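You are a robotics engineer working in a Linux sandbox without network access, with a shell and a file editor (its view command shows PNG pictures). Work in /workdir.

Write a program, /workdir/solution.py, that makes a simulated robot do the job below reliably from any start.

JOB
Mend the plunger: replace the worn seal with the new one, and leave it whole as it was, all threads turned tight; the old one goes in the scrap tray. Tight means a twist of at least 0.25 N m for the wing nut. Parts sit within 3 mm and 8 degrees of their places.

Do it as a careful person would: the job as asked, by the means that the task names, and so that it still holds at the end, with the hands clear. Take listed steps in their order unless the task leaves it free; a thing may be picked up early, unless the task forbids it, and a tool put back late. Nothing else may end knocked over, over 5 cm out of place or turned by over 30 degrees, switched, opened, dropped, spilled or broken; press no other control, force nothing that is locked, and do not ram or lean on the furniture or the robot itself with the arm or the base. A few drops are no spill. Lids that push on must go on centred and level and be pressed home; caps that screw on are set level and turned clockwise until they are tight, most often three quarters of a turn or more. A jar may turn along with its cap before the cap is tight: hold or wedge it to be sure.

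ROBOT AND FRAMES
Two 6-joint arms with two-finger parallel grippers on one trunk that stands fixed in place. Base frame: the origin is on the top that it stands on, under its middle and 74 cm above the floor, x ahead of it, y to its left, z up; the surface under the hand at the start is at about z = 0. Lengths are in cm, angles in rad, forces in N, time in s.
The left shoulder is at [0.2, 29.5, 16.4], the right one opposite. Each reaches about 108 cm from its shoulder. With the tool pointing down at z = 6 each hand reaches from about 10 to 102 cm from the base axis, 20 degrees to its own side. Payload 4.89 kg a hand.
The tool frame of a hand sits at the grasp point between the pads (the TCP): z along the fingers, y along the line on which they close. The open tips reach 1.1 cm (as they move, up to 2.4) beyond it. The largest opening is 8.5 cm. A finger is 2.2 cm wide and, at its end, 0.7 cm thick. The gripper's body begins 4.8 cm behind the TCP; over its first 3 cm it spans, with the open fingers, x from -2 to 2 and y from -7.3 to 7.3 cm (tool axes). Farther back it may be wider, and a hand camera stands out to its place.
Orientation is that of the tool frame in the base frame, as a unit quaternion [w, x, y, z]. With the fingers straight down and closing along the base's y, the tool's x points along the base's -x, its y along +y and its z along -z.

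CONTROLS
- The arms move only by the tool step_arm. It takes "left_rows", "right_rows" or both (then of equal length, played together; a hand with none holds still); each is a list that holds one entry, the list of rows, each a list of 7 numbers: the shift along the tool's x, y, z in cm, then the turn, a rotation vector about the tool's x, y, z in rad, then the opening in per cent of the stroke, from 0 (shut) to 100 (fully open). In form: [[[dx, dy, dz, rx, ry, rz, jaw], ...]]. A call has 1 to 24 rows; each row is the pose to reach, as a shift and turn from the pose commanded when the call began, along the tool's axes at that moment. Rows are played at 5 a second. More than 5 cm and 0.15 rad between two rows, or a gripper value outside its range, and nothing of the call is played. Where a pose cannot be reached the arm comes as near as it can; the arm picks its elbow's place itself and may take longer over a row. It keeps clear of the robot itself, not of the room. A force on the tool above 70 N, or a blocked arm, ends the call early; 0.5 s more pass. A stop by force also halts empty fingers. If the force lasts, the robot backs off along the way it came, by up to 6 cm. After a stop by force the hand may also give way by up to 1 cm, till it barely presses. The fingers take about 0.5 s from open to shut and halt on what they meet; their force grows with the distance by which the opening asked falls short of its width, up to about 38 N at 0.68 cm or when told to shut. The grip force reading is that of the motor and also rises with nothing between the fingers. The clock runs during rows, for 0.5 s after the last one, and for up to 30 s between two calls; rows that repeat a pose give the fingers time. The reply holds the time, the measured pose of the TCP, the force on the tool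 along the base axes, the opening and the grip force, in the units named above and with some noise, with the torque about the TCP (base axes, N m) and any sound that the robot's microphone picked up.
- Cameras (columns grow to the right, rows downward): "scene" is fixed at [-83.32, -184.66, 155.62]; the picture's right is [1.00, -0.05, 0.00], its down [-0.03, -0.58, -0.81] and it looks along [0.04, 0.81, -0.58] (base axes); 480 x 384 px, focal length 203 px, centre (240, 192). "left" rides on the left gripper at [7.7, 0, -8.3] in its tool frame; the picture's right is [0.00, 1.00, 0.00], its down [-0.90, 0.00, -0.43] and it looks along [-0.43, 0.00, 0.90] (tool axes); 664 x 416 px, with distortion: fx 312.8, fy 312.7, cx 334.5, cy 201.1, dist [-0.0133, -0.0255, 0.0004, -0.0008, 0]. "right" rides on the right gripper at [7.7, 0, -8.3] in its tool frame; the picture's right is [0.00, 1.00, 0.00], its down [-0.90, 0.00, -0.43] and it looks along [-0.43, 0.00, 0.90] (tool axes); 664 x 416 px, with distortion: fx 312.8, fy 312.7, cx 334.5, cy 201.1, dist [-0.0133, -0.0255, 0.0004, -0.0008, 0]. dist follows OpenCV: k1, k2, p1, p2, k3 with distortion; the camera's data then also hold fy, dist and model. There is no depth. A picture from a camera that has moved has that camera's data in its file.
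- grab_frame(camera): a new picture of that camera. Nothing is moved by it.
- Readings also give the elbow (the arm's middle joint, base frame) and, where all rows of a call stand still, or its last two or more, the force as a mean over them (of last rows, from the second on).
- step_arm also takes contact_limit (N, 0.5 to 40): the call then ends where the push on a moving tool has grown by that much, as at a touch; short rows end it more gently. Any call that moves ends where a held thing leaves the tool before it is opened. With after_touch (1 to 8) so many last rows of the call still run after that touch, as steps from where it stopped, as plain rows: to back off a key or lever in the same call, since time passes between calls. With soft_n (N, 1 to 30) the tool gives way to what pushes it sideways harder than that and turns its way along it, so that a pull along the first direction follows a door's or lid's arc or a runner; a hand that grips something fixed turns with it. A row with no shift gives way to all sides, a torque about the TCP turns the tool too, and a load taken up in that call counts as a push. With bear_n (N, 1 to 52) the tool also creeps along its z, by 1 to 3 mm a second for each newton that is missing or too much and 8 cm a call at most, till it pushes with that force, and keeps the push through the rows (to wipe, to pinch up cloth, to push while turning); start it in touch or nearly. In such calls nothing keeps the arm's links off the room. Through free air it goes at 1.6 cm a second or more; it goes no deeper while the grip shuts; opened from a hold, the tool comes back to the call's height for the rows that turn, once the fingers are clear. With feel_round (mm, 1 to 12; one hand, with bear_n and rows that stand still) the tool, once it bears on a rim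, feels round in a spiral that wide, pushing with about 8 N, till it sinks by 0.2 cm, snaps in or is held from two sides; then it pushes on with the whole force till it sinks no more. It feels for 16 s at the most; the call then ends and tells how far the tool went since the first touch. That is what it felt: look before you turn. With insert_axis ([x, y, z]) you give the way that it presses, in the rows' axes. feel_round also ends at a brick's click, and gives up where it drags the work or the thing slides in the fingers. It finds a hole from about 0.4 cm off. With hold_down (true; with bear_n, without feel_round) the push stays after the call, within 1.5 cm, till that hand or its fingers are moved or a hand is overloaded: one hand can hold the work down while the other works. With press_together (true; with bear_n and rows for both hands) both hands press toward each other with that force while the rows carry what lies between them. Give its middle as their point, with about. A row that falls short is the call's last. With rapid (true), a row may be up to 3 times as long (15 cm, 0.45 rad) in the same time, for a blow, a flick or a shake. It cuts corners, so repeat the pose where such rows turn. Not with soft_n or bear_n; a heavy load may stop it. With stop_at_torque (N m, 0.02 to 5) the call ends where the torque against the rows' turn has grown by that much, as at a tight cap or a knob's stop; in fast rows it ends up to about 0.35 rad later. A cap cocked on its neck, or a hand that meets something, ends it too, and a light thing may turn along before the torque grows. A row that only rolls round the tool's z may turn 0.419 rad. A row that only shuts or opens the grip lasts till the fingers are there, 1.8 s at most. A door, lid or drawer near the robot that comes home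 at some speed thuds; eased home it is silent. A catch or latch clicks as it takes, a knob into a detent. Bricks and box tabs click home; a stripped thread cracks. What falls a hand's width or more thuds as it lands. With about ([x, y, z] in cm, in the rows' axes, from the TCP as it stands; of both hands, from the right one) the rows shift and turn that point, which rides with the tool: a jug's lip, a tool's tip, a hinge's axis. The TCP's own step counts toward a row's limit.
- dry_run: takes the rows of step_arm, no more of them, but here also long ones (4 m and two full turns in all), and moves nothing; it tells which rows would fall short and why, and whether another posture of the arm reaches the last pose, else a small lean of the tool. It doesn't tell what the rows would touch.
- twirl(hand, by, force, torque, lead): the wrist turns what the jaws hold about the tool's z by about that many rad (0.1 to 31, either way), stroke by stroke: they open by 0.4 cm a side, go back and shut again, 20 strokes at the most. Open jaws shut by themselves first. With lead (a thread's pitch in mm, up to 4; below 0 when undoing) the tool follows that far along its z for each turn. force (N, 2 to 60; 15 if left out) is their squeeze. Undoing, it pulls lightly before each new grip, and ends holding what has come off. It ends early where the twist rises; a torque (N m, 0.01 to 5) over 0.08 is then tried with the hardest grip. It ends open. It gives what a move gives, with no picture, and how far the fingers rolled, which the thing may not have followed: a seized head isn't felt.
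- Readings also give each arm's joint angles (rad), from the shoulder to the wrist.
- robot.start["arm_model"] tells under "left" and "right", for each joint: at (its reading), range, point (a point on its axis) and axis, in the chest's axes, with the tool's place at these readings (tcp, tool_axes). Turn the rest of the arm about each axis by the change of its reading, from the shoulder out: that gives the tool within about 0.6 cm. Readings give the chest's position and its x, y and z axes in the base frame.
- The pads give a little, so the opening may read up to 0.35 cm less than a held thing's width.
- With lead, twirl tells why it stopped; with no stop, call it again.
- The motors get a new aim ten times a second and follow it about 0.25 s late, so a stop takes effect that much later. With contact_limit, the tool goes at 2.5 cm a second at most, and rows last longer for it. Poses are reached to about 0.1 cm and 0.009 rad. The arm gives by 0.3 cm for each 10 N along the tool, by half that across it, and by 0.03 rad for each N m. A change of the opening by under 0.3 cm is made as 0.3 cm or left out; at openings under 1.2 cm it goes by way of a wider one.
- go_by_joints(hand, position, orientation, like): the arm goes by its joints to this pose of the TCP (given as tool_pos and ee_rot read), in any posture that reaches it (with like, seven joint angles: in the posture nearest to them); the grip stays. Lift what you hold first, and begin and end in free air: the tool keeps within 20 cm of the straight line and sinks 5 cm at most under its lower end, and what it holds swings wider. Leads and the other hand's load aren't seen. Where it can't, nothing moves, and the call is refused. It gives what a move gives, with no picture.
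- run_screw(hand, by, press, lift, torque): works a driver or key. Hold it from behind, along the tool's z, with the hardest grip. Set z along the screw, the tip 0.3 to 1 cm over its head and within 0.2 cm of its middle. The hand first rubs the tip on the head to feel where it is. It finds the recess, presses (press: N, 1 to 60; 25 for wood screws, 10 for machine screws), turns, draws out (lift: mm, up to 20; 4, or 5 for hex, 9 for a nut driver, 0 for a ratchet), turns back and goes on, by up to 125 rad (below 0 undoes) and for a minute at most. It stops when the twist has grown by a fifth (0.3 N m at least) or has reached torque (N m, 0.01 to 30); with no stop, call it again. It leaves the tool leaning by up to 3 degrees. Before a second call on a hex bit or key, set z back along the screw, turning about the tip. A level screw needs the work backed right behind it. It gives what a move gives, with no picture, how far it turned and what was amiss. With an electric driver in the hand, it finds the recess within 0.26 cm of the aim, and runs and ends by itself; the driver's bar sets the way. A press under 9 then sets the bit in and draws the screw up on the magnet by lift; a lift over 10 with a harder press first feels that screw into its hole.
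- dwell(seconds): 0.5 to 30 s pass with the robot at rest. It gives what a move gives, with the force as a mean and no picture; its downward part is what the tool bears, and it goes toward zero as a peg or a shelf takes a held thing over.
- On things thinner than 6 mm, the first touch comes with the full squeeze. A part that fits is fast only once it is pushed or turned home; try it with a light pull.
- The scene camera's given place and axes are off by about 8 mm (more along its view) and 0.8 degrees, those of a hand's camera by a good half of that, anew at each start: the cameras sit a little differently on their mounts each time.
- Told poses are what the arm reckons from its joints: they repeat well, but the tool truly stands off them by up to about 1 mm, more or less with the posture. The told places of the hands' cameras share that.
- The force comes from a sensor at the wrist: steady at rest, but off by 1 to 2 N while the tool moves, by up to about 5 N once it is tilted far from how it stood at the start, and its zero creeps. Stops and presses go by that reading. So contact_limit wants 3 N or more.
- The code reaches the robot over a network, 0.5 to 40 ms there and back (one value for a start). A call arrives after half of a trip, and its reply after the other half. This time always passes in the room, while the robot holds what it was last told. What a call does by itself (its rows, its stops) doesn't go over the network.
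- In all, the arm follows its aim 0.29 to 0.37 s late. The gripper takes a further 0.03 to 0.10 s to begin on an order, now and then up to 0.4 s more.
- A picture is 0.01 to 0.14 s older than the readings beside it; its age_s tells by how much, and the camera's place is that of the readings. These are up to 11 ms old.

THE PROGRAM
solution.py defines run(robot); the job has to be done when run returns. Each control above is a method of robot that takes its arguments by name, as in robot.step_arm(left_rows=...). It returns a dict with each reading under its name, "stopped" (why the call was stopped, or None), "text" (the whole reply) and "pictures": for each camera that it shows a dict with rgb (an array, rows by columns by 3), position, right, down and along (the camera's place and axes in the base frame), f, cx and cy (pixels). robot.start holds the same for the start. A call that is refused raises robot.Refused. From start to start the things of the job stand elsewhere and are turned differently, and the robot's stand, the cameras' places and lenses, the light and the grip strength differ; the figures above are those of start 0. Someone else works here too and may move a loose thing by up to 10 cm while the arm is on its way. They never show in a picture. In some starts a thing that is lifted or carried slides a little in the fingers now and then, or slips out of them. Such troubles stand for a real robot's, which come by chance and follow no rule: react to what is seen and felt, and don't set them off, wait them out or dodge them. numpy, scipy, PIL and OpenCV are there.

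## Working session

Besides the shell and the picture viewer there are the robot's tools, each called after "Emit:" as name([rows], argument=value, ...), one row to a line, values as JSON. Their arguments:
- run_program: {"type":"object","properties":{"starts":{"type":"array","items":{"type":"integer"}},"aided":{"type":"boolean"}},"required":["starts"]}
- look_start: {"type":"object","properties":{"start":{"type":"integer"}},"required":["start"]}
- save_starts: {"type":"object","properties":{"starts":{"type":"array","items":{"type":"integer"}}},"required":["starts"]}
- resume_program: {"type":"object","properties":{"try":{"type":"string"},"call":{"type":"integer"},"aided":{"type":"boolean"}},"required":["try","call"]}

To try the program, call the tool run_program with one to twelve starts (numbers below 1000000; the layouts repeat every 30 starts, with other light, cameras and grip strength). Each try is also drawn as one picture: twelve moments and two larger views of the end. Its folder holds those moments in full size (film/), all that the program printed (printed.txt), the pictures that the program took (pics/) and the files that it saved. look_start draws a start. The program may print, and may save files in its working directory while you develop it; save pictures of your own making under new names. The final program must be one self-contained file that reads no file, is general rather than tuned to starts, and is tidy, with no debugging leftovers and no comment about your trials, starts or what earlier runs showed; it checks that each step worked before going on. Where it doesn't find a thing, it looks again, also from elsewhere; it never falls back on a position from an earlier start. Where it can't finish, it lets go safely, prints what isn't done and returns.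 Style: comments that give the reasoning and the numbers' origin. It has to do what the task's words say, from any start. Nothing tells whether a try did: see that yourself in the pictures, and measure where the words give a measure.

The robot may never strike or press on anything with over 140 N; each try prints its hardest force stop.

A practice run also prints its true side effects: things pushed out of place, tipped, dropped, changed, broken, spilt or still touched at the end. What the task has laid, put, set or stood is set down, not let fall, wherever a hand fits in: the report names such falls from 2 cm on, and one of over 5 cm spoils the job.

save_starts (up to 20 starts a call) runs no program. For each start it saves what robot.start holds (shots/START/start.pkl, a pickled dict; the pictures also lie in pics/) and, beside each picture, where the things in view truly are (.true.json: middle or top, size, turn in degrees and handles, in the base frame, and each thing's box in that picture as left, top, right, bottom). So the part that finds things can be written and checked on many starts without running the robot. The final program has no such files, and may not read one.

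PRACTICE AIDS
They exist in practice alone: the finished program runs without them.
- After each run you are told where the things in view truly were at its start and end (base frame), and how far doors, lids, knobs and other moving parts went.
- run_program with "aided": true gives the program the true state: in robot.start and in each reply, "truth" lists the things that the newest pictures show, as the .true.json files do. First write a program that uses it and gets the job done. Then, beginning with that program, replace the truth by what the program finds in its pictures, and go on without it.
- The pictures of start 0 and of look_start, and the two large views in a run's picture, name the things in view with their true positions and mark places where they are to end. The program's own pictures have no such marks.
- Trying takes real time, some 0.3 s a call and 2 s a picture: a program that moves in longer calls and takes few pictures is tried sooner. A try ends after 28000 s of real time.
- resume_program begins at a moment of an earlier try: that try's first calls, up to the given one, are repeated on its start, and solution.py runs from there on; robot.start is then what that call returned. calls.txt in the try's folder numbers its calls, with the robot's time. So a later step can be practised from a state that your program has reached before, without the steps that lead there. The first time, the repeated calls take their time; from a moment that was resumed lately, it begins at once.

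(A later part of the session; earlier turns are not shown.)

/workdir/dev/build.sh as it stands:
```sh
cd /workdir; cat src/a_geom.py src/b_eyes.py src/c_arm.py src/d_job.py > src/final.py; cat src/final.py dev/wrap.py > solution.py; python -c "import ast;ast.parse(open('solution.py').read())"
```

Emit:
run_program(starts=[211,214,217,220,223,226,229,232,235,238], aided=false)

```text
start 211: the program ran to its end; ended at 794 s after 387 calls; force stops 0; side effects: none; picture: runs/051_start211/film.png
truly, at the start (base frame, cm): new seal middle [24.1, -16.7, 0.8], turned 51.0 degrees; brass spacer middle [30.0, -2.0, 8.4], turned -90.0 degrees; seal middle [30.0, -2.0, 10.6], turned -90.0 degrees; follower middle [30.0, -2.0, 11.5], turned -90.0 degrees; wing nut middle [30.0, -2.0, 14.2], turned -90.0 degrees; worn seal middle [30.0, -2.0, 7.4], turned -90.0 degrees; scrap tray top [36.9, 31.3, 0.4], turned -89.0 degrees; leaflet middle [55.1, -26.4, 13.3], turned -95.0 degrees; scrap tray middle [36.9, 31.3, 1.2], turned -89.0 degrees
truly, at the end (base frame, cm): new seal middle [30.0, -2.0, 7.4], turned 80.0 degrees; brass spacer middle [30.0, -2.0, 8.4], turned -105.0 degrees; seal middle [30.0, -1.9, 10.6], turned -76.0 degrees; follower middle [30.0, -2.1, 11.5], turned -180.0 degrees; wing nut middle [30.0, -2.0, 14.2], turned 101.0 degrees; worn seal middle [36.8, 31.2, 1.2], turned -90.0 degrees; scrap tray top [36.9, 31.3, 0.4], turned -89.0 degrees; scrap tray middle [36.9, 31.3, 1.2], turned -89.0 degrees
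Mishap: the new seal could not be gripped.
Done: the new seal is in, the wing nut tight and the worn seal in the scrap tray.

start 214: the program ran to its end; ended at 745 s after 359 calls; force stops 0; side effects: none; picture: runs/051_start214/film.png
truly, at the start (base frame, cm): new seal middle [20.7, -27.0, 0.8], turned -176.0 degrees; seal middle [15.0, -2.0, 10.6], turned -90.0 degrees; follower middle [15.0, -2.0, 11.5], turned -90.0 degrees; wing nut middle [15.0, -2.0, 14.2], turned -90.0 degrees; worn seal middle [15.0, -2.0, 7.4], turned -90.0 degrees; scrap tray top [5.8, 19.1, 0.4], turned -60.0 degrees; leaflet middle [41.9, -6.5, 13.3], turned -83.0 degrees
truly, at the end (base frame, cm): new seal middle [15.0, -1.9, 7.4], turned -161.0 degrees; brass spacer middle [14.9, -2.0, 8.4], turned -91.0 degrees; seal middle [15.0, -1.9, 10.6], turned -88.0 degrees; follower middle [15.0, -2.0, 11.5], turned -89.0 degrees; wing nut middle [15.0, -2.0, 14.2], turned 102.0 degrees; worn seal middle [6.4, 19.4, 1.2], turned -91.0 degrees; scrap tray top [5.8, 19.1, 0.4], turned -60.0 degrees; scrap tray middle [5.8, 19.1, 1.2], turned -60.0 degrees; leaflet middle [41.9, -6.5, 13.3], turned -83.0 degrees
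Done: the new seal is in, the wing nut tight and the worn seal in the scrap tray.

start 217: the program ran to its end; ended at 675 s after 318 calls; force stops 0; side effects: none; picture: runs/051_start217/film.png
truly, at the start (base frame, cm): new seal middle [9.5, -16.4, 0.8], turned -69.0 degrees; brass spacer middle [25.0, -7.0, 8.4], turned -90.0 degrees; seal middle [25.0, -7.0, 10.6], turned -90.0 degrees; follower middle [25.0, -7.0, 11.5], turned -90.0 degrees; wing nut middle [25.0, -7.0, 14.2], turned -90.0 degrees; worn seal middle [25.0, -7.0, 7.4], turned -90.0 degrees; scrap tray top [30.5, 18.9, 0.4], turned -110.0 degrees; leaflet middle [46.1, -28.6, 13.3], turned -88.0 degrees; scrap tray middle [30.5, 18.9, 1.2], turned -110.0 degrees
truly, at the end (base frame, cm): new seal middle [25.0, -7.0, 7.4], turned -69.0 degrees; brass spacer middle [25.0, -7.0, 8.4], turned -91.0 degrees; seal middle [25.0, -7.0, 10.6], turned -95.0 degrees; follower middle [25.0, -6.9, 11.5], turned -60.0 degrees; wing nut middle [25.0, -7.0, 14.2], turned 101.0 degrees; worn seal middle [30.5, 18.9, 1.2], turned -111.0 degrees; scrap tray top [30.5, 18.9, 0.4], turned -110.0 degrees; scrap tray middle [30.5, 18.9, 1.2], turned -110.0 degrees
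Done: the new seal is in, the wing nut tight and the worn seal in the scrap tray.

start 220: the program ran to its end; ended at 708 s after 331 calls; force stops 0; side effects: none; picture: runs/051_start220/film.png
truly, at the start (base frame, cm): new seal middle [26.3, -9.1, 0.8], turned 95.0 degrees; brass spacer middle [30.0, 3.0, 8.4], turned -90.0 degrees; seal middle [30.0, 3.0, 10.6], turned -90.0 degrees; follower middle [30.0, 3.0, 11.5], turned -90.0 degrees; wing nut middle [30.0, 3.0, 14.2], turned -90.0 degrees; worn seal middle [30.0, 3.0, 7.4], turned -90.0 degrees; scrap tray top [38.5, 35.4, 0.4], turned -90.0 degrees; leaflet middle [52.3, -12.5, 13.3], turned -70.0 degrees; scrap tray middle [38.5, 35.4, 1.2], turned -90.0 degrees
truly, at the end (base frame, cm): new seal middle [30.0, 3.1, 7.4], turned 110.0 degrees; brass spacer middle [30.0, 2.9, 8.4], turned -90.0 degrees; seal middle [30.0, 3.0, 10.6], turned -90.0 degrees; follower middle [30.0, 3.0, 11.5], turned -90.0 degrees; wing nut middle [30.0, 3.0, 14.2], turned 122.0 degrees; worn seal middle [38.5, 35.3, 1.2], turned -106.0 degrees; scrap tray top [38.5, 35.4, 0.4], turned -90.0 degrees; scrap tray middle [38.5, 35.4, 1.2], turned -90.0 degrees
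Done: the new seal is in, the wing nut tight and the worn seal in the scrap tray.

start 223: the program ran to its end; ended at 731 s after 337 calls; force stops 0; side effects: none; picture: runs/051_start223/film.png
truly, at the start (base frame, cm): new seal middle [19.7, -18.1, 0.8], turned -100.0 degrees; brass spacer middle [20.0, -7.0, 8.4], turned -90.0 degrees; seal middle [20.0, -7.0, 10.6], turned -90.0 degrees; follower middle [20.0, -7.0, 11.5], turned -90.0 degrees; wing nut middle [20.0, -7.0, 14.2], turned -90.0 degrees; worn seal middle [20.0, -7.0, 7.4], turned -90.0 degrees; scrap tray top [13.4, 16.2, 0.4], turned -126.0 degrees; leaflet middle [46.1, -23.8, 13.3], turned -93.0 degrees
truly, at the end (base frame, cm): new seal middle [20.1, -7.0, 7.4], turned -99.0 degrees; brass spacer middle [20.0, -6.9, 8.4], turned -89.0 degrees; seal middle [20.0, -6.9, 10.6], turned -104.0 degrees; follower middle [20.0, -7.0, 11.5], turned -89.0 degrees; wing nut middle [20.0, -7.0, 14.2], turned 103.0 degrees; worn seal middle [13.4, 16.2, 1.2], turned -21.0 degrees; scrap tray top [13.4, 16.2, 0.4], turned -126.0 degrees; scrap tray middle [13.4, 16.2, 1.2], turned -126.0 degrees
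Done: the new seal is in, the wing nut tight and the worn seal in the scrap tray.

start 226: the program ran to its end; ended at 699 s after 325 calls; force stops 0; side effects: none; picture: runs/051_start226/film.png
truly, at the start (base frame, cm): new seal middle [30.0, -20.9, 0.8], turned -143.0 degrees; brass spacer middle [30.0, -2.0, 8.4], turned -90.0 degrees; seal middle [30.0, -2.0, 10.6], turned -90.0 degrees; follower middle [30.0, -2.0, 11.5], turned -90.0 degrees; worn seal middle [30.0, -2.0, 7.4], turned -90.0 degrees; scrap tray top [23.5, 21.4, 0.4], turned -115.0 degrees; leaflet middle [55.7, -12.0, 13.3], turned -94.0 degrees
truly, at the end (base frame, cm): new seal middle [30.0, -2.0, 7.4], turned -128.0 degrees; brass spacer middle [30.0, -2.0, 8.4], turned -105.0 degrees; seal middle [30.1, -2.0, 10.6], turned -90.0 degrees; follower middle [29.9, -2.0, 11.5], turned -90.0 degrees; wing nut middle [30.0, -2.0, 14.2], turned 109.0 degrees; worn seal middle [23.5, 21.5, 1.2], turned -115.0 degrees; scrap tray top [23.5, 21.4, 0.4], turned -115.0 degrees; scrap tray middle [23.5, 21.4, 1.2], turned -115.0 degrees
Done: the new seal is in, the wing nut tight and the worn seal in the scrap tray.

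start 229: the program ran to its end; ended at 812 s after 375 calls; force stops 0; side effects: none; picture: runs/051_start229/film.png
truly, at the start (base frame, cm): scrap tray top [6.0, 22.1, 0.4], turned -68.0 degrees; leaflet middle [39.0, -1.4, 13.3], turned -100.0 degrees
truly, at the end (base frame, cm): new seal middle [15.1, 2.9, 7.4], turned -37.0 degrees; brass spacer middle [15.0, 2.9, 8.4], turned -88.0 degrees; seal middle [15.1, 3.1, 10.6], turned -88.0 degrees; follower middle [15.0, 3.0, 11.5], turned -89.0 degrees; wing nut middle [15.0, 3.0, 14.2], turned 155.0 degrees; worn seal middle [5.8, 21.9, 1.2], turned -97.0 degrees; scrap tray top [6.0, 22.1, 0.4], turned -68.0 degrees; scrap tray middle [6.0, 22.1, 1.2], turned -68.0 degrees; leaflet middle [39.0, -1.4, 13.3], turned -100.0 degrees
Mishap: the wing nut did not take the thread.
Done: the new seal is in, the wing nut tight and the worn seal in the scrap tray.

start 232: the program ran to its end; ended at 743 s after 365 calls; force stops 0; side effects: none; picture: runs/051_start232/film.png
truly, at the start (base frame, cm): new seal middle [33.6, -15.6, 0.8], turned -164.0 degrees; brass spacer middle [25.0, 3.0, 8.4], turned -90.0 degrees; seal middle [25.0, 3.0, 10.6], turned -90.0 degrees; follower middle [25.0, 3.0, 11.5], turned -90.0 degrees; wing nut middle [25.0, 3.0, 14.2], turned -90.0 degrees; worn seal middle [25.0, 3.0, 7.4], turned -90.0 degrees; leaflet middle [52.3, -7.5, 13.3], turned -95.0 degrees
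truly, at the end (base frame, cm): new seal middle [25.0, 2.9, 7.4], turned -149.0 degrees; brass spacer middle [25.0, 3.0, 8.4], turned -75.0 degrees; seal middle [25.0, 2.9, 10.6], turned -89.0 degrees; follower middle [25.0, 3.0, 11.5], turned -104.0 degrees; wing nut middle [25.0, 3.0, 14.2], turned 102.0 degrees; worn seal middle [15.1, 22.0, 1.2], turned -134.0 degrees; scrap tray top [15.1, 22.0, 0.4], turned -105.0 degrees; scrap tray middle [15.1, 22.0, 1.2], turned -105.0 degrees
Done: the new seal is in, the wing nut tight and the worn seal in the scrap tray.

start 235: the program ran to its end; ended at 714 s after 327 calls; force stops 0; side effects: none; picture: runs/051_start235/film.png
truly, at the start (base frame, cm): new seal middle [34.1, -4.8, 0.8], turned 98.0 degrees; brass spacer middle [25.0, -7.0, 8.4], turned -90.0 degrees; seal middle [25.0, -7.0, 10.6], turned -90.0 degrees; follower middle [25.0, -7.0, 11.5], turned -90.0 degrees; worn seal middle [25.0, -7.0, 7.4], turned -90.0 degrees; scrap tray top [27.1, 11.9, 0.4], turned -69.0 degrees; leaflet middle [49.4, -32.0, 13.3], turned -99.0 degrees; scrap tray middle [27.1, 11.9, 1.2], turned -69.0 degrees
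truly, at the end (base frame, cm): new seal middle [25.1, -6.9, 7.4], turned -22.0 degrees; brass spacer middle [24.9, -7.1, 8.4], turned -91.0 degrees; seal middle [25.0, -7.0, 10.6], turned -76.0 degrees; follower middle [25.0, -7.0, 11.5], turned -104.0 degrees; wing nut middle [25.0, -7.0, 14.2], turned 104.0 degrees; worn seal middle [27.1, 11.9, 1.2], turned -84.0 degrees; scrap tray top [27.1, 11.9, 0.4], turned -69.0 degrees; scrap tray middle [27.1, 11.9, 1.2], turned -69.0 degrees
Done: the new seal is in, the wing nut tight and the worn seal in the scrap tray.

start 238: the program ran to its end; ended at 831 s after 357 calls; force stops 0; side effects: none; picture: runs/051_start238/film.png
truly, at the start (base frame, cm): worn seal middle [20.0, -2.0, 7.4], turned -90.0 degrees; scrap tray top [21.1, 31.9, 0.4], turned -98.0 degrees; leaflet middle [44.1, -22.1, 13.3], turned -72.0 degrees
truly, at the end (base frame, cm): new seal middle [20.0, -1.9, 7.4], turned 165.0 degrees; brass spacer middle [20.0, -2.0, 8.4], turned -104.0 degrees; seal middle [20.1, -2.1, 10.6], turned -89.0 degrees; follower middle [20.0, -1.9, 11.5], turned -104.0 degrees; wing nut middle [20.0, -2.0, 14.2], turned 133.0 degrees; worn seal middle [21.0, 31.9, 1.2], turned -112.0 degrees; scrap tray top [21.1, 31.9, 0.4], turned -98.0 degrees; scrap tray middle [21.1, 31.9, 1.2], turned -98.0 degrees
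Done: the new seal is in, the wing nut tight and the worn seal in the scrap tray.
```

Emit:
run_program(starts=[212,215,218,221,224,227,230,233,236,239], aided=false)

```text
start 212: the program ran to its end; ended at 709 s after 337 calls; force stops 0; side effects: none; picture: runs/052_start212/film.png
truly, at the start (base frame, cm): brass spacer middle [30.0, -12.0, 8.4], turned -90.0 degrees; seal middle [30.0, -12.0, 10.6], turned -90.0 degrees; follower middle [30.0, -12.0, 11.5], turned -90.0 degrees; wing nut middle [30.0, -12.0, 14.2], turned -90.0 degrees; worn seal middle [30.0, -12.0, 7.4], turned -90.0 degrees; scrap tray top [30.8, 24.2, 0.4], turned -115.0 degrees; leaflet middle [53.6, -14.3, 13.3], turned -109.0 degrees; scrap tray middle [30.8, 24.2, 1.2], turned -115.0 degrees
truly, at the end (base frame, cm): new seal middle [30.1, -12.0, 7.4], turned -76.0 degrees; brass spacer middle [30.0, -12.0, 8.4], turned -92.0 degrees; seal middle [30.0, -12.1, 10.6], turned -92.0 degrees; follower middle [30.0, -12.1, 11.5], turned -92.0 degrees; wing nut middle [30.0, -12.0, 14.2], turned 103.0 degrees; worn seal middle [30.7, 24.3, 1.2], turned -116.0 degrees; scrap tray top [30.8, 24.2, 0.4], turned -115.0 degrees; scrap tray middle [30.8, 24.2, 1.2], turned -115.0 degrees
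Done: the new seal is in, the wing nut tight and the worn seal in the scrap tray.

start 215: the program ran to its end; ended at 701 s after 321 calls; force stops 0; side effects: none; picture: runs/052_start215/film.png
truly, at the start (base frame, cm): new seal middle [24.5, 5.2, 0.8], turned 153.0 degrees; brass spacer middle [30.0, -7.0, 8.4], turned -90.0 degrees; seal middle [30.0, -7.0, 10.6], turned -90.0 degrees; follower middle [30.0, -7.0, 11.5], turned -90.0 degrees; wing nut middle [30.0, -7.0, 14.2], turned -90.0 degrees; worn seal middle [30.0, -7.0, 7.4], turned -90.0 degrees; scrap tray top [29.4, 29.9, 0.4], turned -92.0 degrees; leaflet middle [48.3, -6.7, 13.3], turned -99.0 degrees
truly, at the end (base frame, cm): new seal middle [30.0, -6.9, 7.4], turned 155.0 degrees; brass spacer middle [30.0, -7.1, 8.4], turned -93.0 degrees; seal middle [30.0, -7.0, 10.6], turned -77.0 degrees; follower middle [30.1, -7.0, 11.5], turned -105.0 degrees; wing nut middle [30.0, -7.0, 14.2], turned 73.0 degrees; worn seal middle [29.2, 29.7, 1.2], turned -115.0 degrees; scrap tray top [29.4, 29.9, 0.4], turned -92.0 degrees; scrap tray middle [29.4, 29.9, 1.2], turned -92.0 degrees; leaflet middle [48.3, -6.7, 13.3], turned -99.0 degrees
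Done: the new seal is in, the wing nut tight and the worn seal in the scrap tray.

start 218: the program ran to its end; ended at 730 s after 358 calls; force stops 0; side effects: none; picture: runs/052_start218/film.png
truly, at the start (base frame, cm): new seal middle [20.4, -25.0, 0.8], turned -80.0 degrees; brass spacer middle [30.0, 3.0, 8.4], turned -90.0 degrees; seal middle [30.0, 3.0, 10.6], turned -90.0 degrees; follower middle [30.0, 3.0, 11.5], turned -90.0 degrees; wing nut middle [30.0, 3.0, 14.2], turned -90.0 degrees; worn seal middle [30.0, 3.0, 7.4], turned -90.0 degrees; scrap tray top [32.0, 22.2, 0.4], turned -53.0 degrees; leaflet middle [55.5, -12.9, 13.3], turned -98.0 degrees; scrap tray middle [32.0, 22.2, 1.2], turned -53.0 degrees
truly, at the end (base frame, cm): new seal middle [30.1, 3.0, 7.4], turned -51.0 degrees; brass spacer middle [30.0, 3.0, 8.4], turned -90.0 degrees; seal middle [30.0, 3.0, 10.6], turned -91.0 degrees; follower middle [30.1, 3.1, 11.5], turned 180.0 degrees; wing nut middle [30.0, 3.0, 14.2], turned 97.0 degrees; worn seal middle [31.8, 22.1, 1.2], turned -98.0 degrees; scrap tray top [32.0, 22.2, 0.4], turned -53.0 degrees; scrap tray middle [32.0, 22.2, 1.2], turned -53.0 degrees; leaflet middle [55.5, -12.9, 13.3], turned -98.0 degrees
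Done: the new seal is in, the wing nut tight and the worn seal in the scrap tray.

start 221: the program ran to its end; ended at 724 s after 346 calls; force stops 0; side effects: none; picture: runs/052_start221/film.png
truly, at the start (base frame, cm): new seal middle [34.5, -20.2, 0.8], turned 6.0 degrees; brass spacer middle [25.0, -7.0, 8.4], turned -90.0 degrees; seal middle [25.0, -7.0, 10.6], turned -90.0 degrees; follower middle [25.0, -7.0, 11.5], turned -90.0 degrees; wing nut middle [25.0, -7.0, 14.2], turned -90.0 degrees; worn seal middle [25.0, -7.0, 7.4], turned -90.0 degrees; leaflet middle [53.8, -21.4, 13.3], turned -87.0 degrees
truly, at the end (base frame, cm): new seal middle [25.0, -7.1, 7.4], turned 20.0 degrees; brass spacer middle [25.0, -7.0, 8.4], turned -90.0 degrees; seal middle [25.1, -7.1, 10.6], turned -78.0 degrees; follower middle [25.0, -7.0, 11.5], turned -105.0 degrees; wing nut middle [25.0, -7.0, 14.2], turned 117.0 degrees; worn seal middle [18.5, 17.1, 1.2], turned -17.0 degrees; scrap tray top [18.4, 17.1, 0.4], turned -126.0 degrees; scrap tray middle [18.4, 17.1, 1.2], turned -126.0 degrees
Mishap: the wing nut slipped out.
Done: the new seal is in, the wing nut tight and the worn seal in the scrap tray.

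start 224: the program ran to its end; ended at 743 s after 382 calls; force stops 0; side effects: none; picture: runs/052_start224/film.png
truly, at the start (base frame, cm): brass spacer middle [30.0, -12.0, 8.4], turned -90.0 degrees; seal middle [30.0, -12.0, 10.6], turned -90.0 degrees; follower middle [30.0, -12.0, 11.5], turned -90.0 degrees; wing nut middle [30.0, -12.0, 14.2], turned -90.0 degrees; worn seal middle [30.0, -12.0, 7.4], turned -90.0 degrees; scrap tray top [43.7, 18.4, 0.4], turned -111.0 degrees; scrap tray middle [43.7, 18.4, 1.2], turned -111.0 degrees; leaflet middle [57.7, -22.0, 13.3], turned -98.0 degrees
truly, at the end (base frame, cm): new seal middle [30.1, -12.0, 7.4], turned 176.0 degrees; brass spacer middle [30.0, -12.0, 8.4], turned -91.0 degrees; seal middle [30.1, -12.0, 10.6], turned -90.0 degrees; follower middle [30.0, -12.0, 11.5], turned -91.0 degrees; wing nut middle [30.0, -12.0, 14.2], turned 104.0 degrees; worn seal middle [43.7, 18.4, 1.2], turned -112.0 degrees; scrap tray top [43.7, 18.4, 0.4], turned -111.0 degrees; scrap tray middle [43.7, 18.4, 1.2], turned -111.0 degrees; leaflet middle [57.7, -22.0, 13.3], turned -98.0 degrees
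Done: the new seal is in, the wing nut tight and the worn seal in the scrap tray.

start 227: the program ran to its end; ended at 702 s after 341 calls; force stops 0; side effects: none; picture: runs/052_start227/film.png
truly, at the start (base frame, cm): new seal middle [26.8, -18.5, 0.8], turned -130.0 degrees; brass spacer middle [25.0, -7.0, 8.4], turned -90.0 degrees; seal middle [25.0, -7.0, 10.6], turned -90.0 degrees; follower middle [25.0, -7.0, 11.5], turned -90.0 degrees; wing nut middle [25.0, -7.0, 14.2], turned -90.0 degrees; worn seal middle [25.0, -7.0, 7.4], turned -90.0 degrees; scrap tray top [40.7, 14.9, 0.4], turned -108.0 degrees; leaflet middle [51.6, -23.3, 13.3], turned -99.0 degrees; scrap tray middle [40.7, 14.9, 1.2], turned -108.0 degrees
truly, at the end (base frame, cm): new seal middle [25.0, -6.9, 7.4], turned -129.0 degrees; brass spacer middle [25.0, -7.0, 8.4], turned -90.0 degrees; seal middle [25.0, -7.1, 10.6], turned -90.0 degrees; follower middle [24.9, -7.0, 11.5], turned -90.0 degrees; wing nut middle [25.0, -7.0, 14.2], turned 79.0 degrees; worn seal middle [40.6, 15.0, 1.2], turned -123.0 degrees; scrap tray top [40.7, 14.9, 0.4], turned -108.0 degrees; scrap tray middle [40.7, 14.9, 1.2], turned -108.0 degrees; leaflet middle [51.6, -23.3, 13.3], turned -99.0 degrees
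Done: the new seal is in, the wing nut tight and the worn seal in the scrap tray.

start 230: the program ran to its end; ended at 703 s after 326 calls; force stops 0; side effects: none; picture: runs/052_start230/film.png
truly, at the start (base frame, cm): new seal middle [28.8, -5.5, 0.8], turned 148.0 degrees; scrap tray top [32.1, 12.3, 0.4], turned -91.0 degrees; leaflet middle [48.5, -30.8, 13.3], turned -87.0 degrees; scrap tray middle [32.1, 12.3, 1.2], turned -91.0 degrees
truly, at the end (base frame, cm): new seal middle [20.0, -12.0, 7.4], turned 134.0 degrees; brass spacer middle [20.0, -12.0, 8.4], turned -91.0 degrees; seal middle [20.1, -11.9, 10.6], turned -78.0 degrees; follower middle [20.0, -12.0, 11.5], turned -105.0 degrees; wing nut middle [20.0, -12.0, 14.2], turned 103.0 degrees; worn seal middle [32.1, 12.2, 1.2], turned -106.0 degrees; scrap tray top [32.1, 12.3, 0.4], turned -91.0 degrees; scrap tray middle [32.1, 12.3, 1.2], turned -91.0 degrees
Done: the new seal is in, the wing nut tight and the worn seal in the scrap tray.

start 233: the program ran to its end; ended at 719 s after 329 calls; force stops 0; side effects: none; picture: runs/052_start233/film.png
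truly, at the start (base frame, cm): brass spacer middle [20.0, -12.0, 8.4], turned -90.0 degrees; seal middle [20.0, -12.0, 10.6], turned -90.0 degrees; follower middle [20.0, -12.0, 11.5], turned -90.0 degrees; wing nut middle [20.0, -12.0, 14.2], turned -90.0 degrees; worn seal middle [20.0, -12.0, 7.4], turned -90.0 degrees; scrap tray top [29.2, -7.2, 0.4], turned 96.0 degrees; leaflet middle [48.7, -25.4, 13.3], turned -93.0 degrees; scrap tray middle [29.2, -7.2, 1.2], turned 96.0 degrees
truly, at the end (base frame, cm): new seal middle [20.1, -12.0, 7.4], turned -165.0 degrees; brass spacer middle [20.0, -12.1, 8.4], turned -92.0 degrees; seal middle [20.0, -11.9, 10.6], turned -96.0 degrees; follower middle [20.0, -12.0, 11.5], turned -77.0 degrees; wing nut middle [20.0, -12.0, 14.2], turned 100.0 degrees; worn seal middle [29.0, -7.1, 1.2], turned -159.0 degrees; scrap tray top [29.2, -7.2, 0.4], turned 96.0 degrees; scrap tray middle [29.2, -7.2, 1.2], turned 96.0 degrees; leaflet middle [48.7, -25.4, 13.3], turned -93.0 degrees
Done: the new seal is in, the wing nut tight and the worn seal in the scrap tray.

start 236: the program ran to its end; ended at 805 s after 360 calls; force stops 0; side effects: none; picture: runs/052_start236/film.png
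truly, at the start (base frame, cm): new seal middle [36.8, 9.6, 0.8], turned 1.0 degrees; scrap tray top [34.2, 29.4, 0.4], turned -53.0 degrees; leaflet middle [56.9, -17.8, 13.3], turned -97.0 degrees
truly, at the end (base frame, cm): new seal middle [30.0, 3.0, 7.4], turned -29.0 degrees; brass spacer middle [30.1, 3.0, 8.4], turned -91.0 degrees; seal middle [30.0, 3.0, 10.6], turned -95.0 degrees; follower middle [30.0, 3.0, 11.5], turned -30.0 degrees; wing nut middle [30.0, 3.0, 14.2], turned 108.0 degrees; worn seal middle [34.0, 29.3, 1.2], turned -99.0 degrees; scrap tray top [34.2, 29.4, 0.4], turned -53.0 degrees; scrap tray middle [34.2, 29.4, 1.2], turned -53.0 degrees
Mishap: the follower slipped out.
Mishap: the right arm did not get to [45.7 15.5  5.8].
Done: the new seal is in, the wing nut tight and the worn seal in the scrap tray.

start 239: the program ran to its end; ended at 744 s after 358 calls; force stops 0; side effects: none; picture: runs/052_start239/film.png
truly, at the start (base frame, cm): new seal middle [17.3, -10.2, 0.8], turned -30.0 degrees; brass spacer middle [30.0, 3.0, 8.4], turned -90.0 degrees; seal middle [30.0, 3.0, 10.6], turned -90.0 degrees; follower middle [30.0, 3.0, 11.5], turned -90.0 degrees; wing nut middle [30.0, 3.0, 14.2], turned -90.0 degrees; worn seal middle [30.0, 3.0, 7.4], turned -90.0 degrees; scrap tray top [24.7, 21.8, 0.4], turned -104.0 degrees; leaflet middle [60.0, -9.0, 13.3], turned -91.0 degrees; scrap tray middle [24.7, 21.8, 1.2], turned -104.0 degrees
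truly, at the end (base frame, cm): new seal middle [30.0, 3.0, 7.4], turned -121.0 degrees; brass spacer middle [30.0, 2.9, 8.4], turned -90.0 degrees; seal middle [30.1, 3.0, 10.6], turned -90.0 degrees; follower middle [30.0, 3.0, 11.5], turned -90.0 degrees; wing nut middle [30.0, 3.0, 14.2], turned 103.0 degrees; worn seal middle [24.6, 21.6, 1.2], turned -120.0 degrees; scrap tray top [24.7, 21.8, 0.4], turned -104.0 degrees; scrap tray middle [24.7, 21.8, 1.2], turned -104.0 degrees
Done: the new seal is in, the wing nut tight and the worn seal in the scrap tray.
```

```bash
cd /workdir; d=runs/052_start236; ls $d/pics | grep right.png | sed 's/_right.png//' | tail -n +10 | tr '\n' ' '; echo; awk '{k=$4; sub("step_arm","S",k); sub("dry_run","d",k); sub("grab_frame","PIC",k); if(NR>=60 && NR<=300 && (k=="PIC")) printf "%s@%s ", $1, $2}' $d/calls.txt; echo
python - <<'EOF'
import cv2,numpy as np,glob,json
fs=sorted(glob.glob('runs/052_start236/pics/*_right.png'))[9:-3]; T=[]
for f in fs:
    im=cv2.resize(cv2.imread(f),None,fx=.5,fy=.5,interpolation=cv2.INTER_AREA); cv2.putText(im,f[-13:-10],(5,18),0,.55,(0,0,255),2); T.append(im)
T+=[T[0]*0]*(-len(T)%4); cv2.imwrite('m.png',np.vstack([np.hstack(T[i:i+4]) for i in range(0,len(T),4)]))
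EOF
```

```text
137 141 192 201 220 239 258 276 280 297 316 334 390 406 409 
110@234.4 113@242.3 158@346.3 166@364.8 183@402.7 201@443.6 218@482.1 235@525.4 238@529.3 254@564.3 272@599.6 289@640.3 
```

View /workdir/m.png

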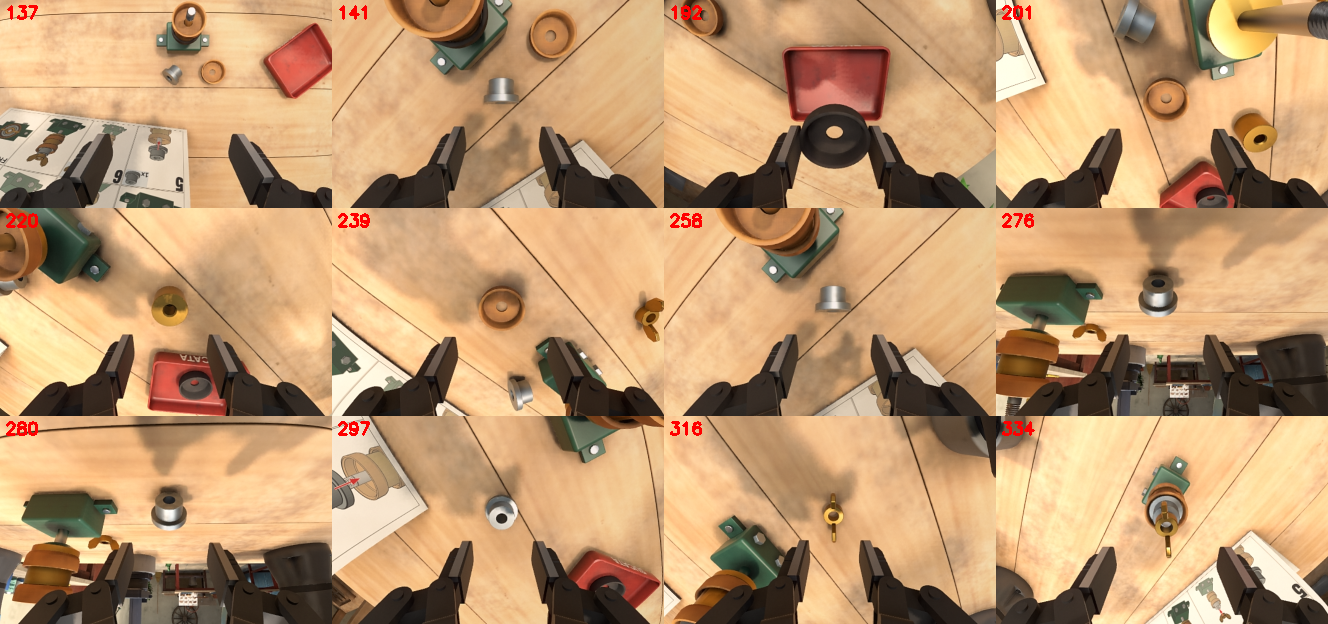

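```bash
cd /workdir; sed -n 226,243p runs/052_start236/calls.txt | tr '\n' ';'; cat > solution.py <<'EOF'
def run(robot):
    s = robot.start
    print({k: s[k] for k in ("stopped", "right_tool_pos", "right_ee_rot", "right_contact_force", "right_finger_gap", "right_joint angles") if k in s})
    print([l for l in s["text"].split("\n") if not l.startswith(("left_", "right_", "chest"))])
EOF
```

```text
226 502.4 s step_arm;227 506.6 s step_arm;228 508.8 s step_arm;229 512.0 s step_arm;230 514.5 s step_arm;231 515.8 s step_arm;232 518.1 s step_arm;233 520.3 s dry_run;234 525.4 s step_arm;235 525.4 s grab_frame;236 528.0 s dry_run;237 529.3 s step_arm;238 529.3 s grab_frame;239 531.4 s step_arm;240 535.1 s step_arm;241 536.4 s step_arm;242 538.1 s step_arm;243 538.4 s dry_run;
```

Emit:
resume_program(try="052_start236", call=236)

```text
start 236: the program ran to its end; ended at 528 s after 0 calls; force stops 0; side effects: none; picture: runs/053_start236/film.png
truly, at the start (base frame, cm): new seal middle [36.8, 9.6, 0.8], turned 1.0 degrees; scrap tray top [34.2, 29.4, 0.4], turned -53.0 degrees; leaflet middle [56.9, -17.8, 13.3], turned -97.0 degrees
truly, at the end (base frame, cm): new seal middle [30.0, 3.0, 7.4], turned -28.0 degrees; brass spacer middle [30.1, 3.0, 8.4], turned -91.0 degrees; seal middle [30.0, 3.0, 10.6], turned -95.0 degrees; follower middle [31.8, -9.6, 1.8], turned 82.0 degrees; wing nut middle [18.0, 3.1, 1.4], turned -119.0 degrees; scrap tray top [34.2, 29.4, 0.4], turned -53.0 degrees; leaflet middle [56.9, -17.8, 13.3], turned -97.0 degrees; scrap tray middle [34.2, 29.4, 1.2], turned -53.0 degrees
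{'stopped': None, 'right_tool_pos': [34.39, -10.41, 8.88], 'right_ee_rot': [-0.001, 0.947, 0.0, -0.32], 'right_contact_force': [-0.8, -0.1, 0.5], 'right_finger_gap': 5.73, 'right_joint angles': [0.379, 0.284, 0.0, 1.922, 1.59, 1.344, -2.836]}
['every row is in reach']
```

```bash
cd /workdir; cp src/final.py solution.py; cmp solution.py runs/052_start236/solution.py && echo "restored, same as tried"
```

```text
restored, same as tried
```

```bash
cd /workdir; sed -n 242,256p runs/052_start236/calls.txt | tr '\n' ';'; echo; sed -n 110,150p runs/052_start236/calls.txt | sed 's/step_arm/S/;s/dry_run/d/;s/grab_frame/PIC/;s/ s / /' | tr '\n' ';'; sh dev/build.sh
```

```text
242 538.1 s step_arm;243 538.4 s dry_run;244 540.3 s step_arm;245 544.6 s step_arm;246 548.9 s step_arm;247 550.8 s step_arm;248 554.1 s step_arm;249 556.7 s step_arm;250 558.0 s step_arm;251 559.5 s step_arm;252 560.7 s dry_run;253 564.2 s step_arm;254 564.3 s grab_frame;255 566.4 s step_arm;256 570.1 s step_arm;
110 234.4 PIC;111 239.4 d;112 242.3 S;113 242.3 PIC;114 243.0 d;115 244.5 S;116 249.4 S;117 250.7 S;118 254.6 S;119 257.1 S;120 258.4 S;121 263.7 S;122 265.8 S;123 266.0 d;124 268.7 S;125 270.8 S;126 274.1 S;127 276.6 S;128 277.9 S;129 280.3 S;130 280.5 d;131 282.0 S;132 284.3 S;133 285.6 S;134 290.3 S;135 292.8 S;136 294.1 S;137 299.4 S;138 302.7 S;139 303.0 d;140 305.7 S;141 307.8 S;142 311.1 S;143 313.6 S;144 314.9 S;145 317.2 S;146 317.5 d;147 319.0 S;148 321.3 S;149 322.6 S;150 327.9 S;
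```

Emit:
run_program(starts=[236], aided=true)

```text
start 236: the program ran to its end; ended at 724 s after 332 calls; force stops 0; side effects: none; picture: runs/054_start236/film.png
truly, at the start (base frame, cm): new seal middle [36.8, 9.6, 0.8], turned 1.0 degrees; scrap tray top [34.2, 29.4, 0.4], turned -53.0 degrees; leaflet middle [56.9, -17.8, 13.3], turned -97.0 degrees
truly, at the end (base frame, cm): new seal middle [30.0, 3.1, 7.4], turned 32.0 degrees; brass spacer middle [30.0, 3.0, 8.4], turned -85.0 degrees; seal middle [30.0, 3.0, 10.6], turned -90.0 degrees; follower middle [30.0, 3.0, 11.5], turned -90.0 degrees; wing nut middle [30.0, 3.0, 14.2], turned 102.0 degrees; worn seal middle [34.2, 29.2, 1.2], turned -98.0 degrees; scrap tray top [34.2, 29.4, 0.4], turned -53.0 degrees; scrap tray middle [34.2, 29.4, 1.2], turned -53.0 degrees
Done: the new seal is in, the wing nut tight and the worn seal in the scrap tray.
```

```bash
cd /workdir; cp src/final.py solution.py; d=$(ls -d runs/*_start236 | tail -1); echo $d; grep -nE -B3 -A3 "TROUBLE" $d/log.txt | cut -c1-230; grep -cE "leant|blocked" $d/log.txt
```

```text
runs/054_start236
0
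```

```bash
cd /workdir; cmp solution.py runs/052_start236/solution.py && echo "final was in place"; cat > solution.py <<'EOF'
def run(robot):
    s = robot.start
    print({k: s[k] for k in ("stopped", "right_tool_pos", "right_ee_rot", "right_contact_force", "right_wrist_torque", "right_finger_gap", "right_joint angles") if k in s})
    print([l for l in s["text"].split("\n") if not l.startswith(("left_", "right_", "chest"))])
EOF
```

```text
final was in place
```

Emit:
resume_program(try="052_start236", call=251)

```text
start 236: the program ran to its end; ended at 560 s after 0 calls; force stops 0; side effects: none; picture: runs/055_start236/film.png
truly, at the start (base frame, cm): new seal middle [36.8, 9.6, 0.8], turned 1.0 degrees; scrap tray top [34.2, 29.4, 0.4], turned -53.0 degrees; leaflet middle [56.9, -17.8, 13.3], turned -97.0 degrees
truly, at the end (base frame, cm): new seal middle [30.0, 3.0, 7.4], turned -28.0 degrees; brass spacer middle [30.1, 3.0, 8.4], turned -91.0 degrees; seal middle [30.0, 3.0, 10.6], turned -95.0 degrees; follower middle [42.0, 9.1, 1.3], turned -12.0 degrees; wing nut middle [18.0, 3.1, 1.4], turned -119.0 degrees; scrap tray middle [34.2, 29.4, 1.2], turned -53.0 degrees; leaflet middle [56.9, -17.8, 13.3], turned -97.0 degrees
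{'stopped': None, 'right_tool_pos': [44.45, 13.31, 4.19], 'right_ee_rot': [-0.415, -0.44, 0.759, -0.241], 'right_contact_force': [-0.2, -4.2, 1.2], 'right_wrist_torque': [0.47, -0.06, -0.22], 'right_finger_gap': 5.73, 'right_joint angles': [0.829, 1.438, 0.0, 0.04, 0.489, 1.756, -0.119]}
['time: 559.5', 'right hand out of reach, approached as far as the arm can: row 4 (row 4: joint 3 at its end (1 is at the shoulder); short by 1.2 cm and 0.0 rad)', "right joints allow a turn about the tool's z of: [3.142, -2.793]"]
```

```bash
cd /workdir; cp src/final.py solution.py; cmp solution.py runs/052_start236/solution.py && echo "restored, same as tried"
```

```text
restored, same as tried
```

```bash
cd /workdir && cmp solution.py src/final.py && for d in runs/050_* runs/051_* runs/052_*; do cmp -s solution.py $d/solution.py && echo "same $d" || echo "DIFF $d"; done; ls runs | tail -8; python3 -m py_compile solution.py && echo compiled; wc -l solution.py; grep -nE "open\(|pickle|truth|\.save\(|imwrite|np\.load" solution.py
```

```text
same runs/050_start210
same runs/050_start213
same runs/050_start216
same runs/050_start219
same runs/050_start222
same runs/050_start225
same runs/050_start228
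same runs/050_start231
same runs/050_start234
same runs/050_start237
same runs/051_start211
same runs/051_start214
same runs/051_start217
same runs/051_start220
same runs/051_start223
same runs/051_start226
same runs/051_start229
same runs/051_start232
same runs/051_start235
same runs/051_start238
same runs/052_start212
same runs/052_start215
same runs/052_start218
same runs/052_start221
same runs/052_start224
same runs/052_start227
same runs/052_start230
same runs/052_start233
same runs/052_start236
same runs/052_start239
052_start227
052_start230
052_start233
052_start236
052_start239
053_start236
054_start236
055_start236
compiled
1717 solution.py
```

```bash
cd /workdir && for d in runs/050_* runs/051_* runs/052_*; do echo "== $d"; cat $d/printed.txt 2>/dev/null | cut -c1-200; done
```

```text
== runs/050_start210
Done: the new seal is in, the wing nut tight and the worn seal in the scrap tray.
== runs/050_start213
Mishap: the wing nut slipped out.
Done: the new seal is in, the wing nut tight and the worn seal in the scrap tray.
== runs/050_start216
Done: the new seal is in, the wing nut tight and the worn seal in the scrap tray.
== runs/050_start219
Mishap: the spacer could not be gripped.
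Done: the new seal is in, the wing nut tight and the worn seal in the scrap tray.
== runs/050_start222
Mishap: the wing nut slipped out.
Done: the new seal is in, the wing nut tight and the worn seal in the scrap tray.
== runs/050_start225
Done: the new seal is in, the wing nut tight and the worn seal in the scrap tray.
== runs/050_start228
Done: the new seal is in, the wing nut tight and the worn seal in the scrap tray.
== runs/050_start231
Mishap: the wing nut did not take the thread.
Done: the new seal is in, the wing nut tight and the worn seal in the scrap tray.
== runs/050_start234
Mishap: the spacer slipped out.
Mishap: the new seal could not be gripped.
Mishap: the upper seal slipped out.
Done: the new seal is in, the wing nut tight and the worn seal in the scrap tray.
== runs/050_start237
Done: the new seal is in, the wing nut tight and the worn seal in the scrap tray.
== runs/051_start211
Mishap: the new seal could not be gripped.
Done: the new seal is in, the wing nut tight and the worn seal in the scrap tray.
== runs/051_start214
Done: the new seal is in, the wing nut tight and the worn seal in the scrap tray.
== runs/051_start217
Done: the new seal is in, the wing nut tight and the worn seal in the scrap tray.
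== runs/051_start220
Done: the new seal is in, the wing nut tight and the worn seal in the scrap tray.
== runs/051_start223
Done: the new seal is in, the wing nut tight and the worn seal in the scrap tray.
== runs/051_start226
Done: the new seal is in, the wing nut tight and the worn seal in the scrap tray.
== runs/051_start229
Mishap: the wing nut did not take the thread.
Done: the new seal is in, the wing nut tight and the worn seal in the scrap tray.
== runs/051_start232
Done: the new seal is in, the wing nut tight and the worn seal in the scrap tray.
== runs/051_start235
Done: the new seal is in, the wing nut tight and the worn seal in the scrap tray.
== runs/051_start238
Done: the new seal is in, the wing nut tight and the worn seal in the scrap tray.
== runs/052_start212
Done: the new seal is in, the wing nut tight and the worn seal in the scrap tray.
== runs/052_start215
Done: the new seal is in, the wing nut tight and the worn seal in the scrap tray.
== runs/052_start218
Done: the new seal is in, the wing nut tight and the worn seal in the scrap tray.
== runs/052_start221
Mishap: the wing nut slipped out.
Done: the new seal is in, the wing nut tight and the worn seal in the scrap tray.
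== runs/052_start224
Done: the new seal is in, the wing nut tight and the worn seal in the scrap tray.
== runs/052_start227
Done: the new seal is in, the wing nut tight and the worn seal in the scrap tray.
== runs/052_start230
Done: the new seal is in, the wing nut tight and the worn seal in the scrap tray.
== runs/052_start233
Done: the new seal is in, the wing nut tight and the worn seal in the scrap tray.
== runs/052_start236
Mishap: the follower slipped out.
Mishap: the right arm did not get to [45.7 15.5  5.8].
Done: the new seal is in, the wing nut tight and the worn seal in the scrap tray.
== runs/052_start239
Done: the new seal is in, the wing nut tight and the worn seal in the scrap tray.
```

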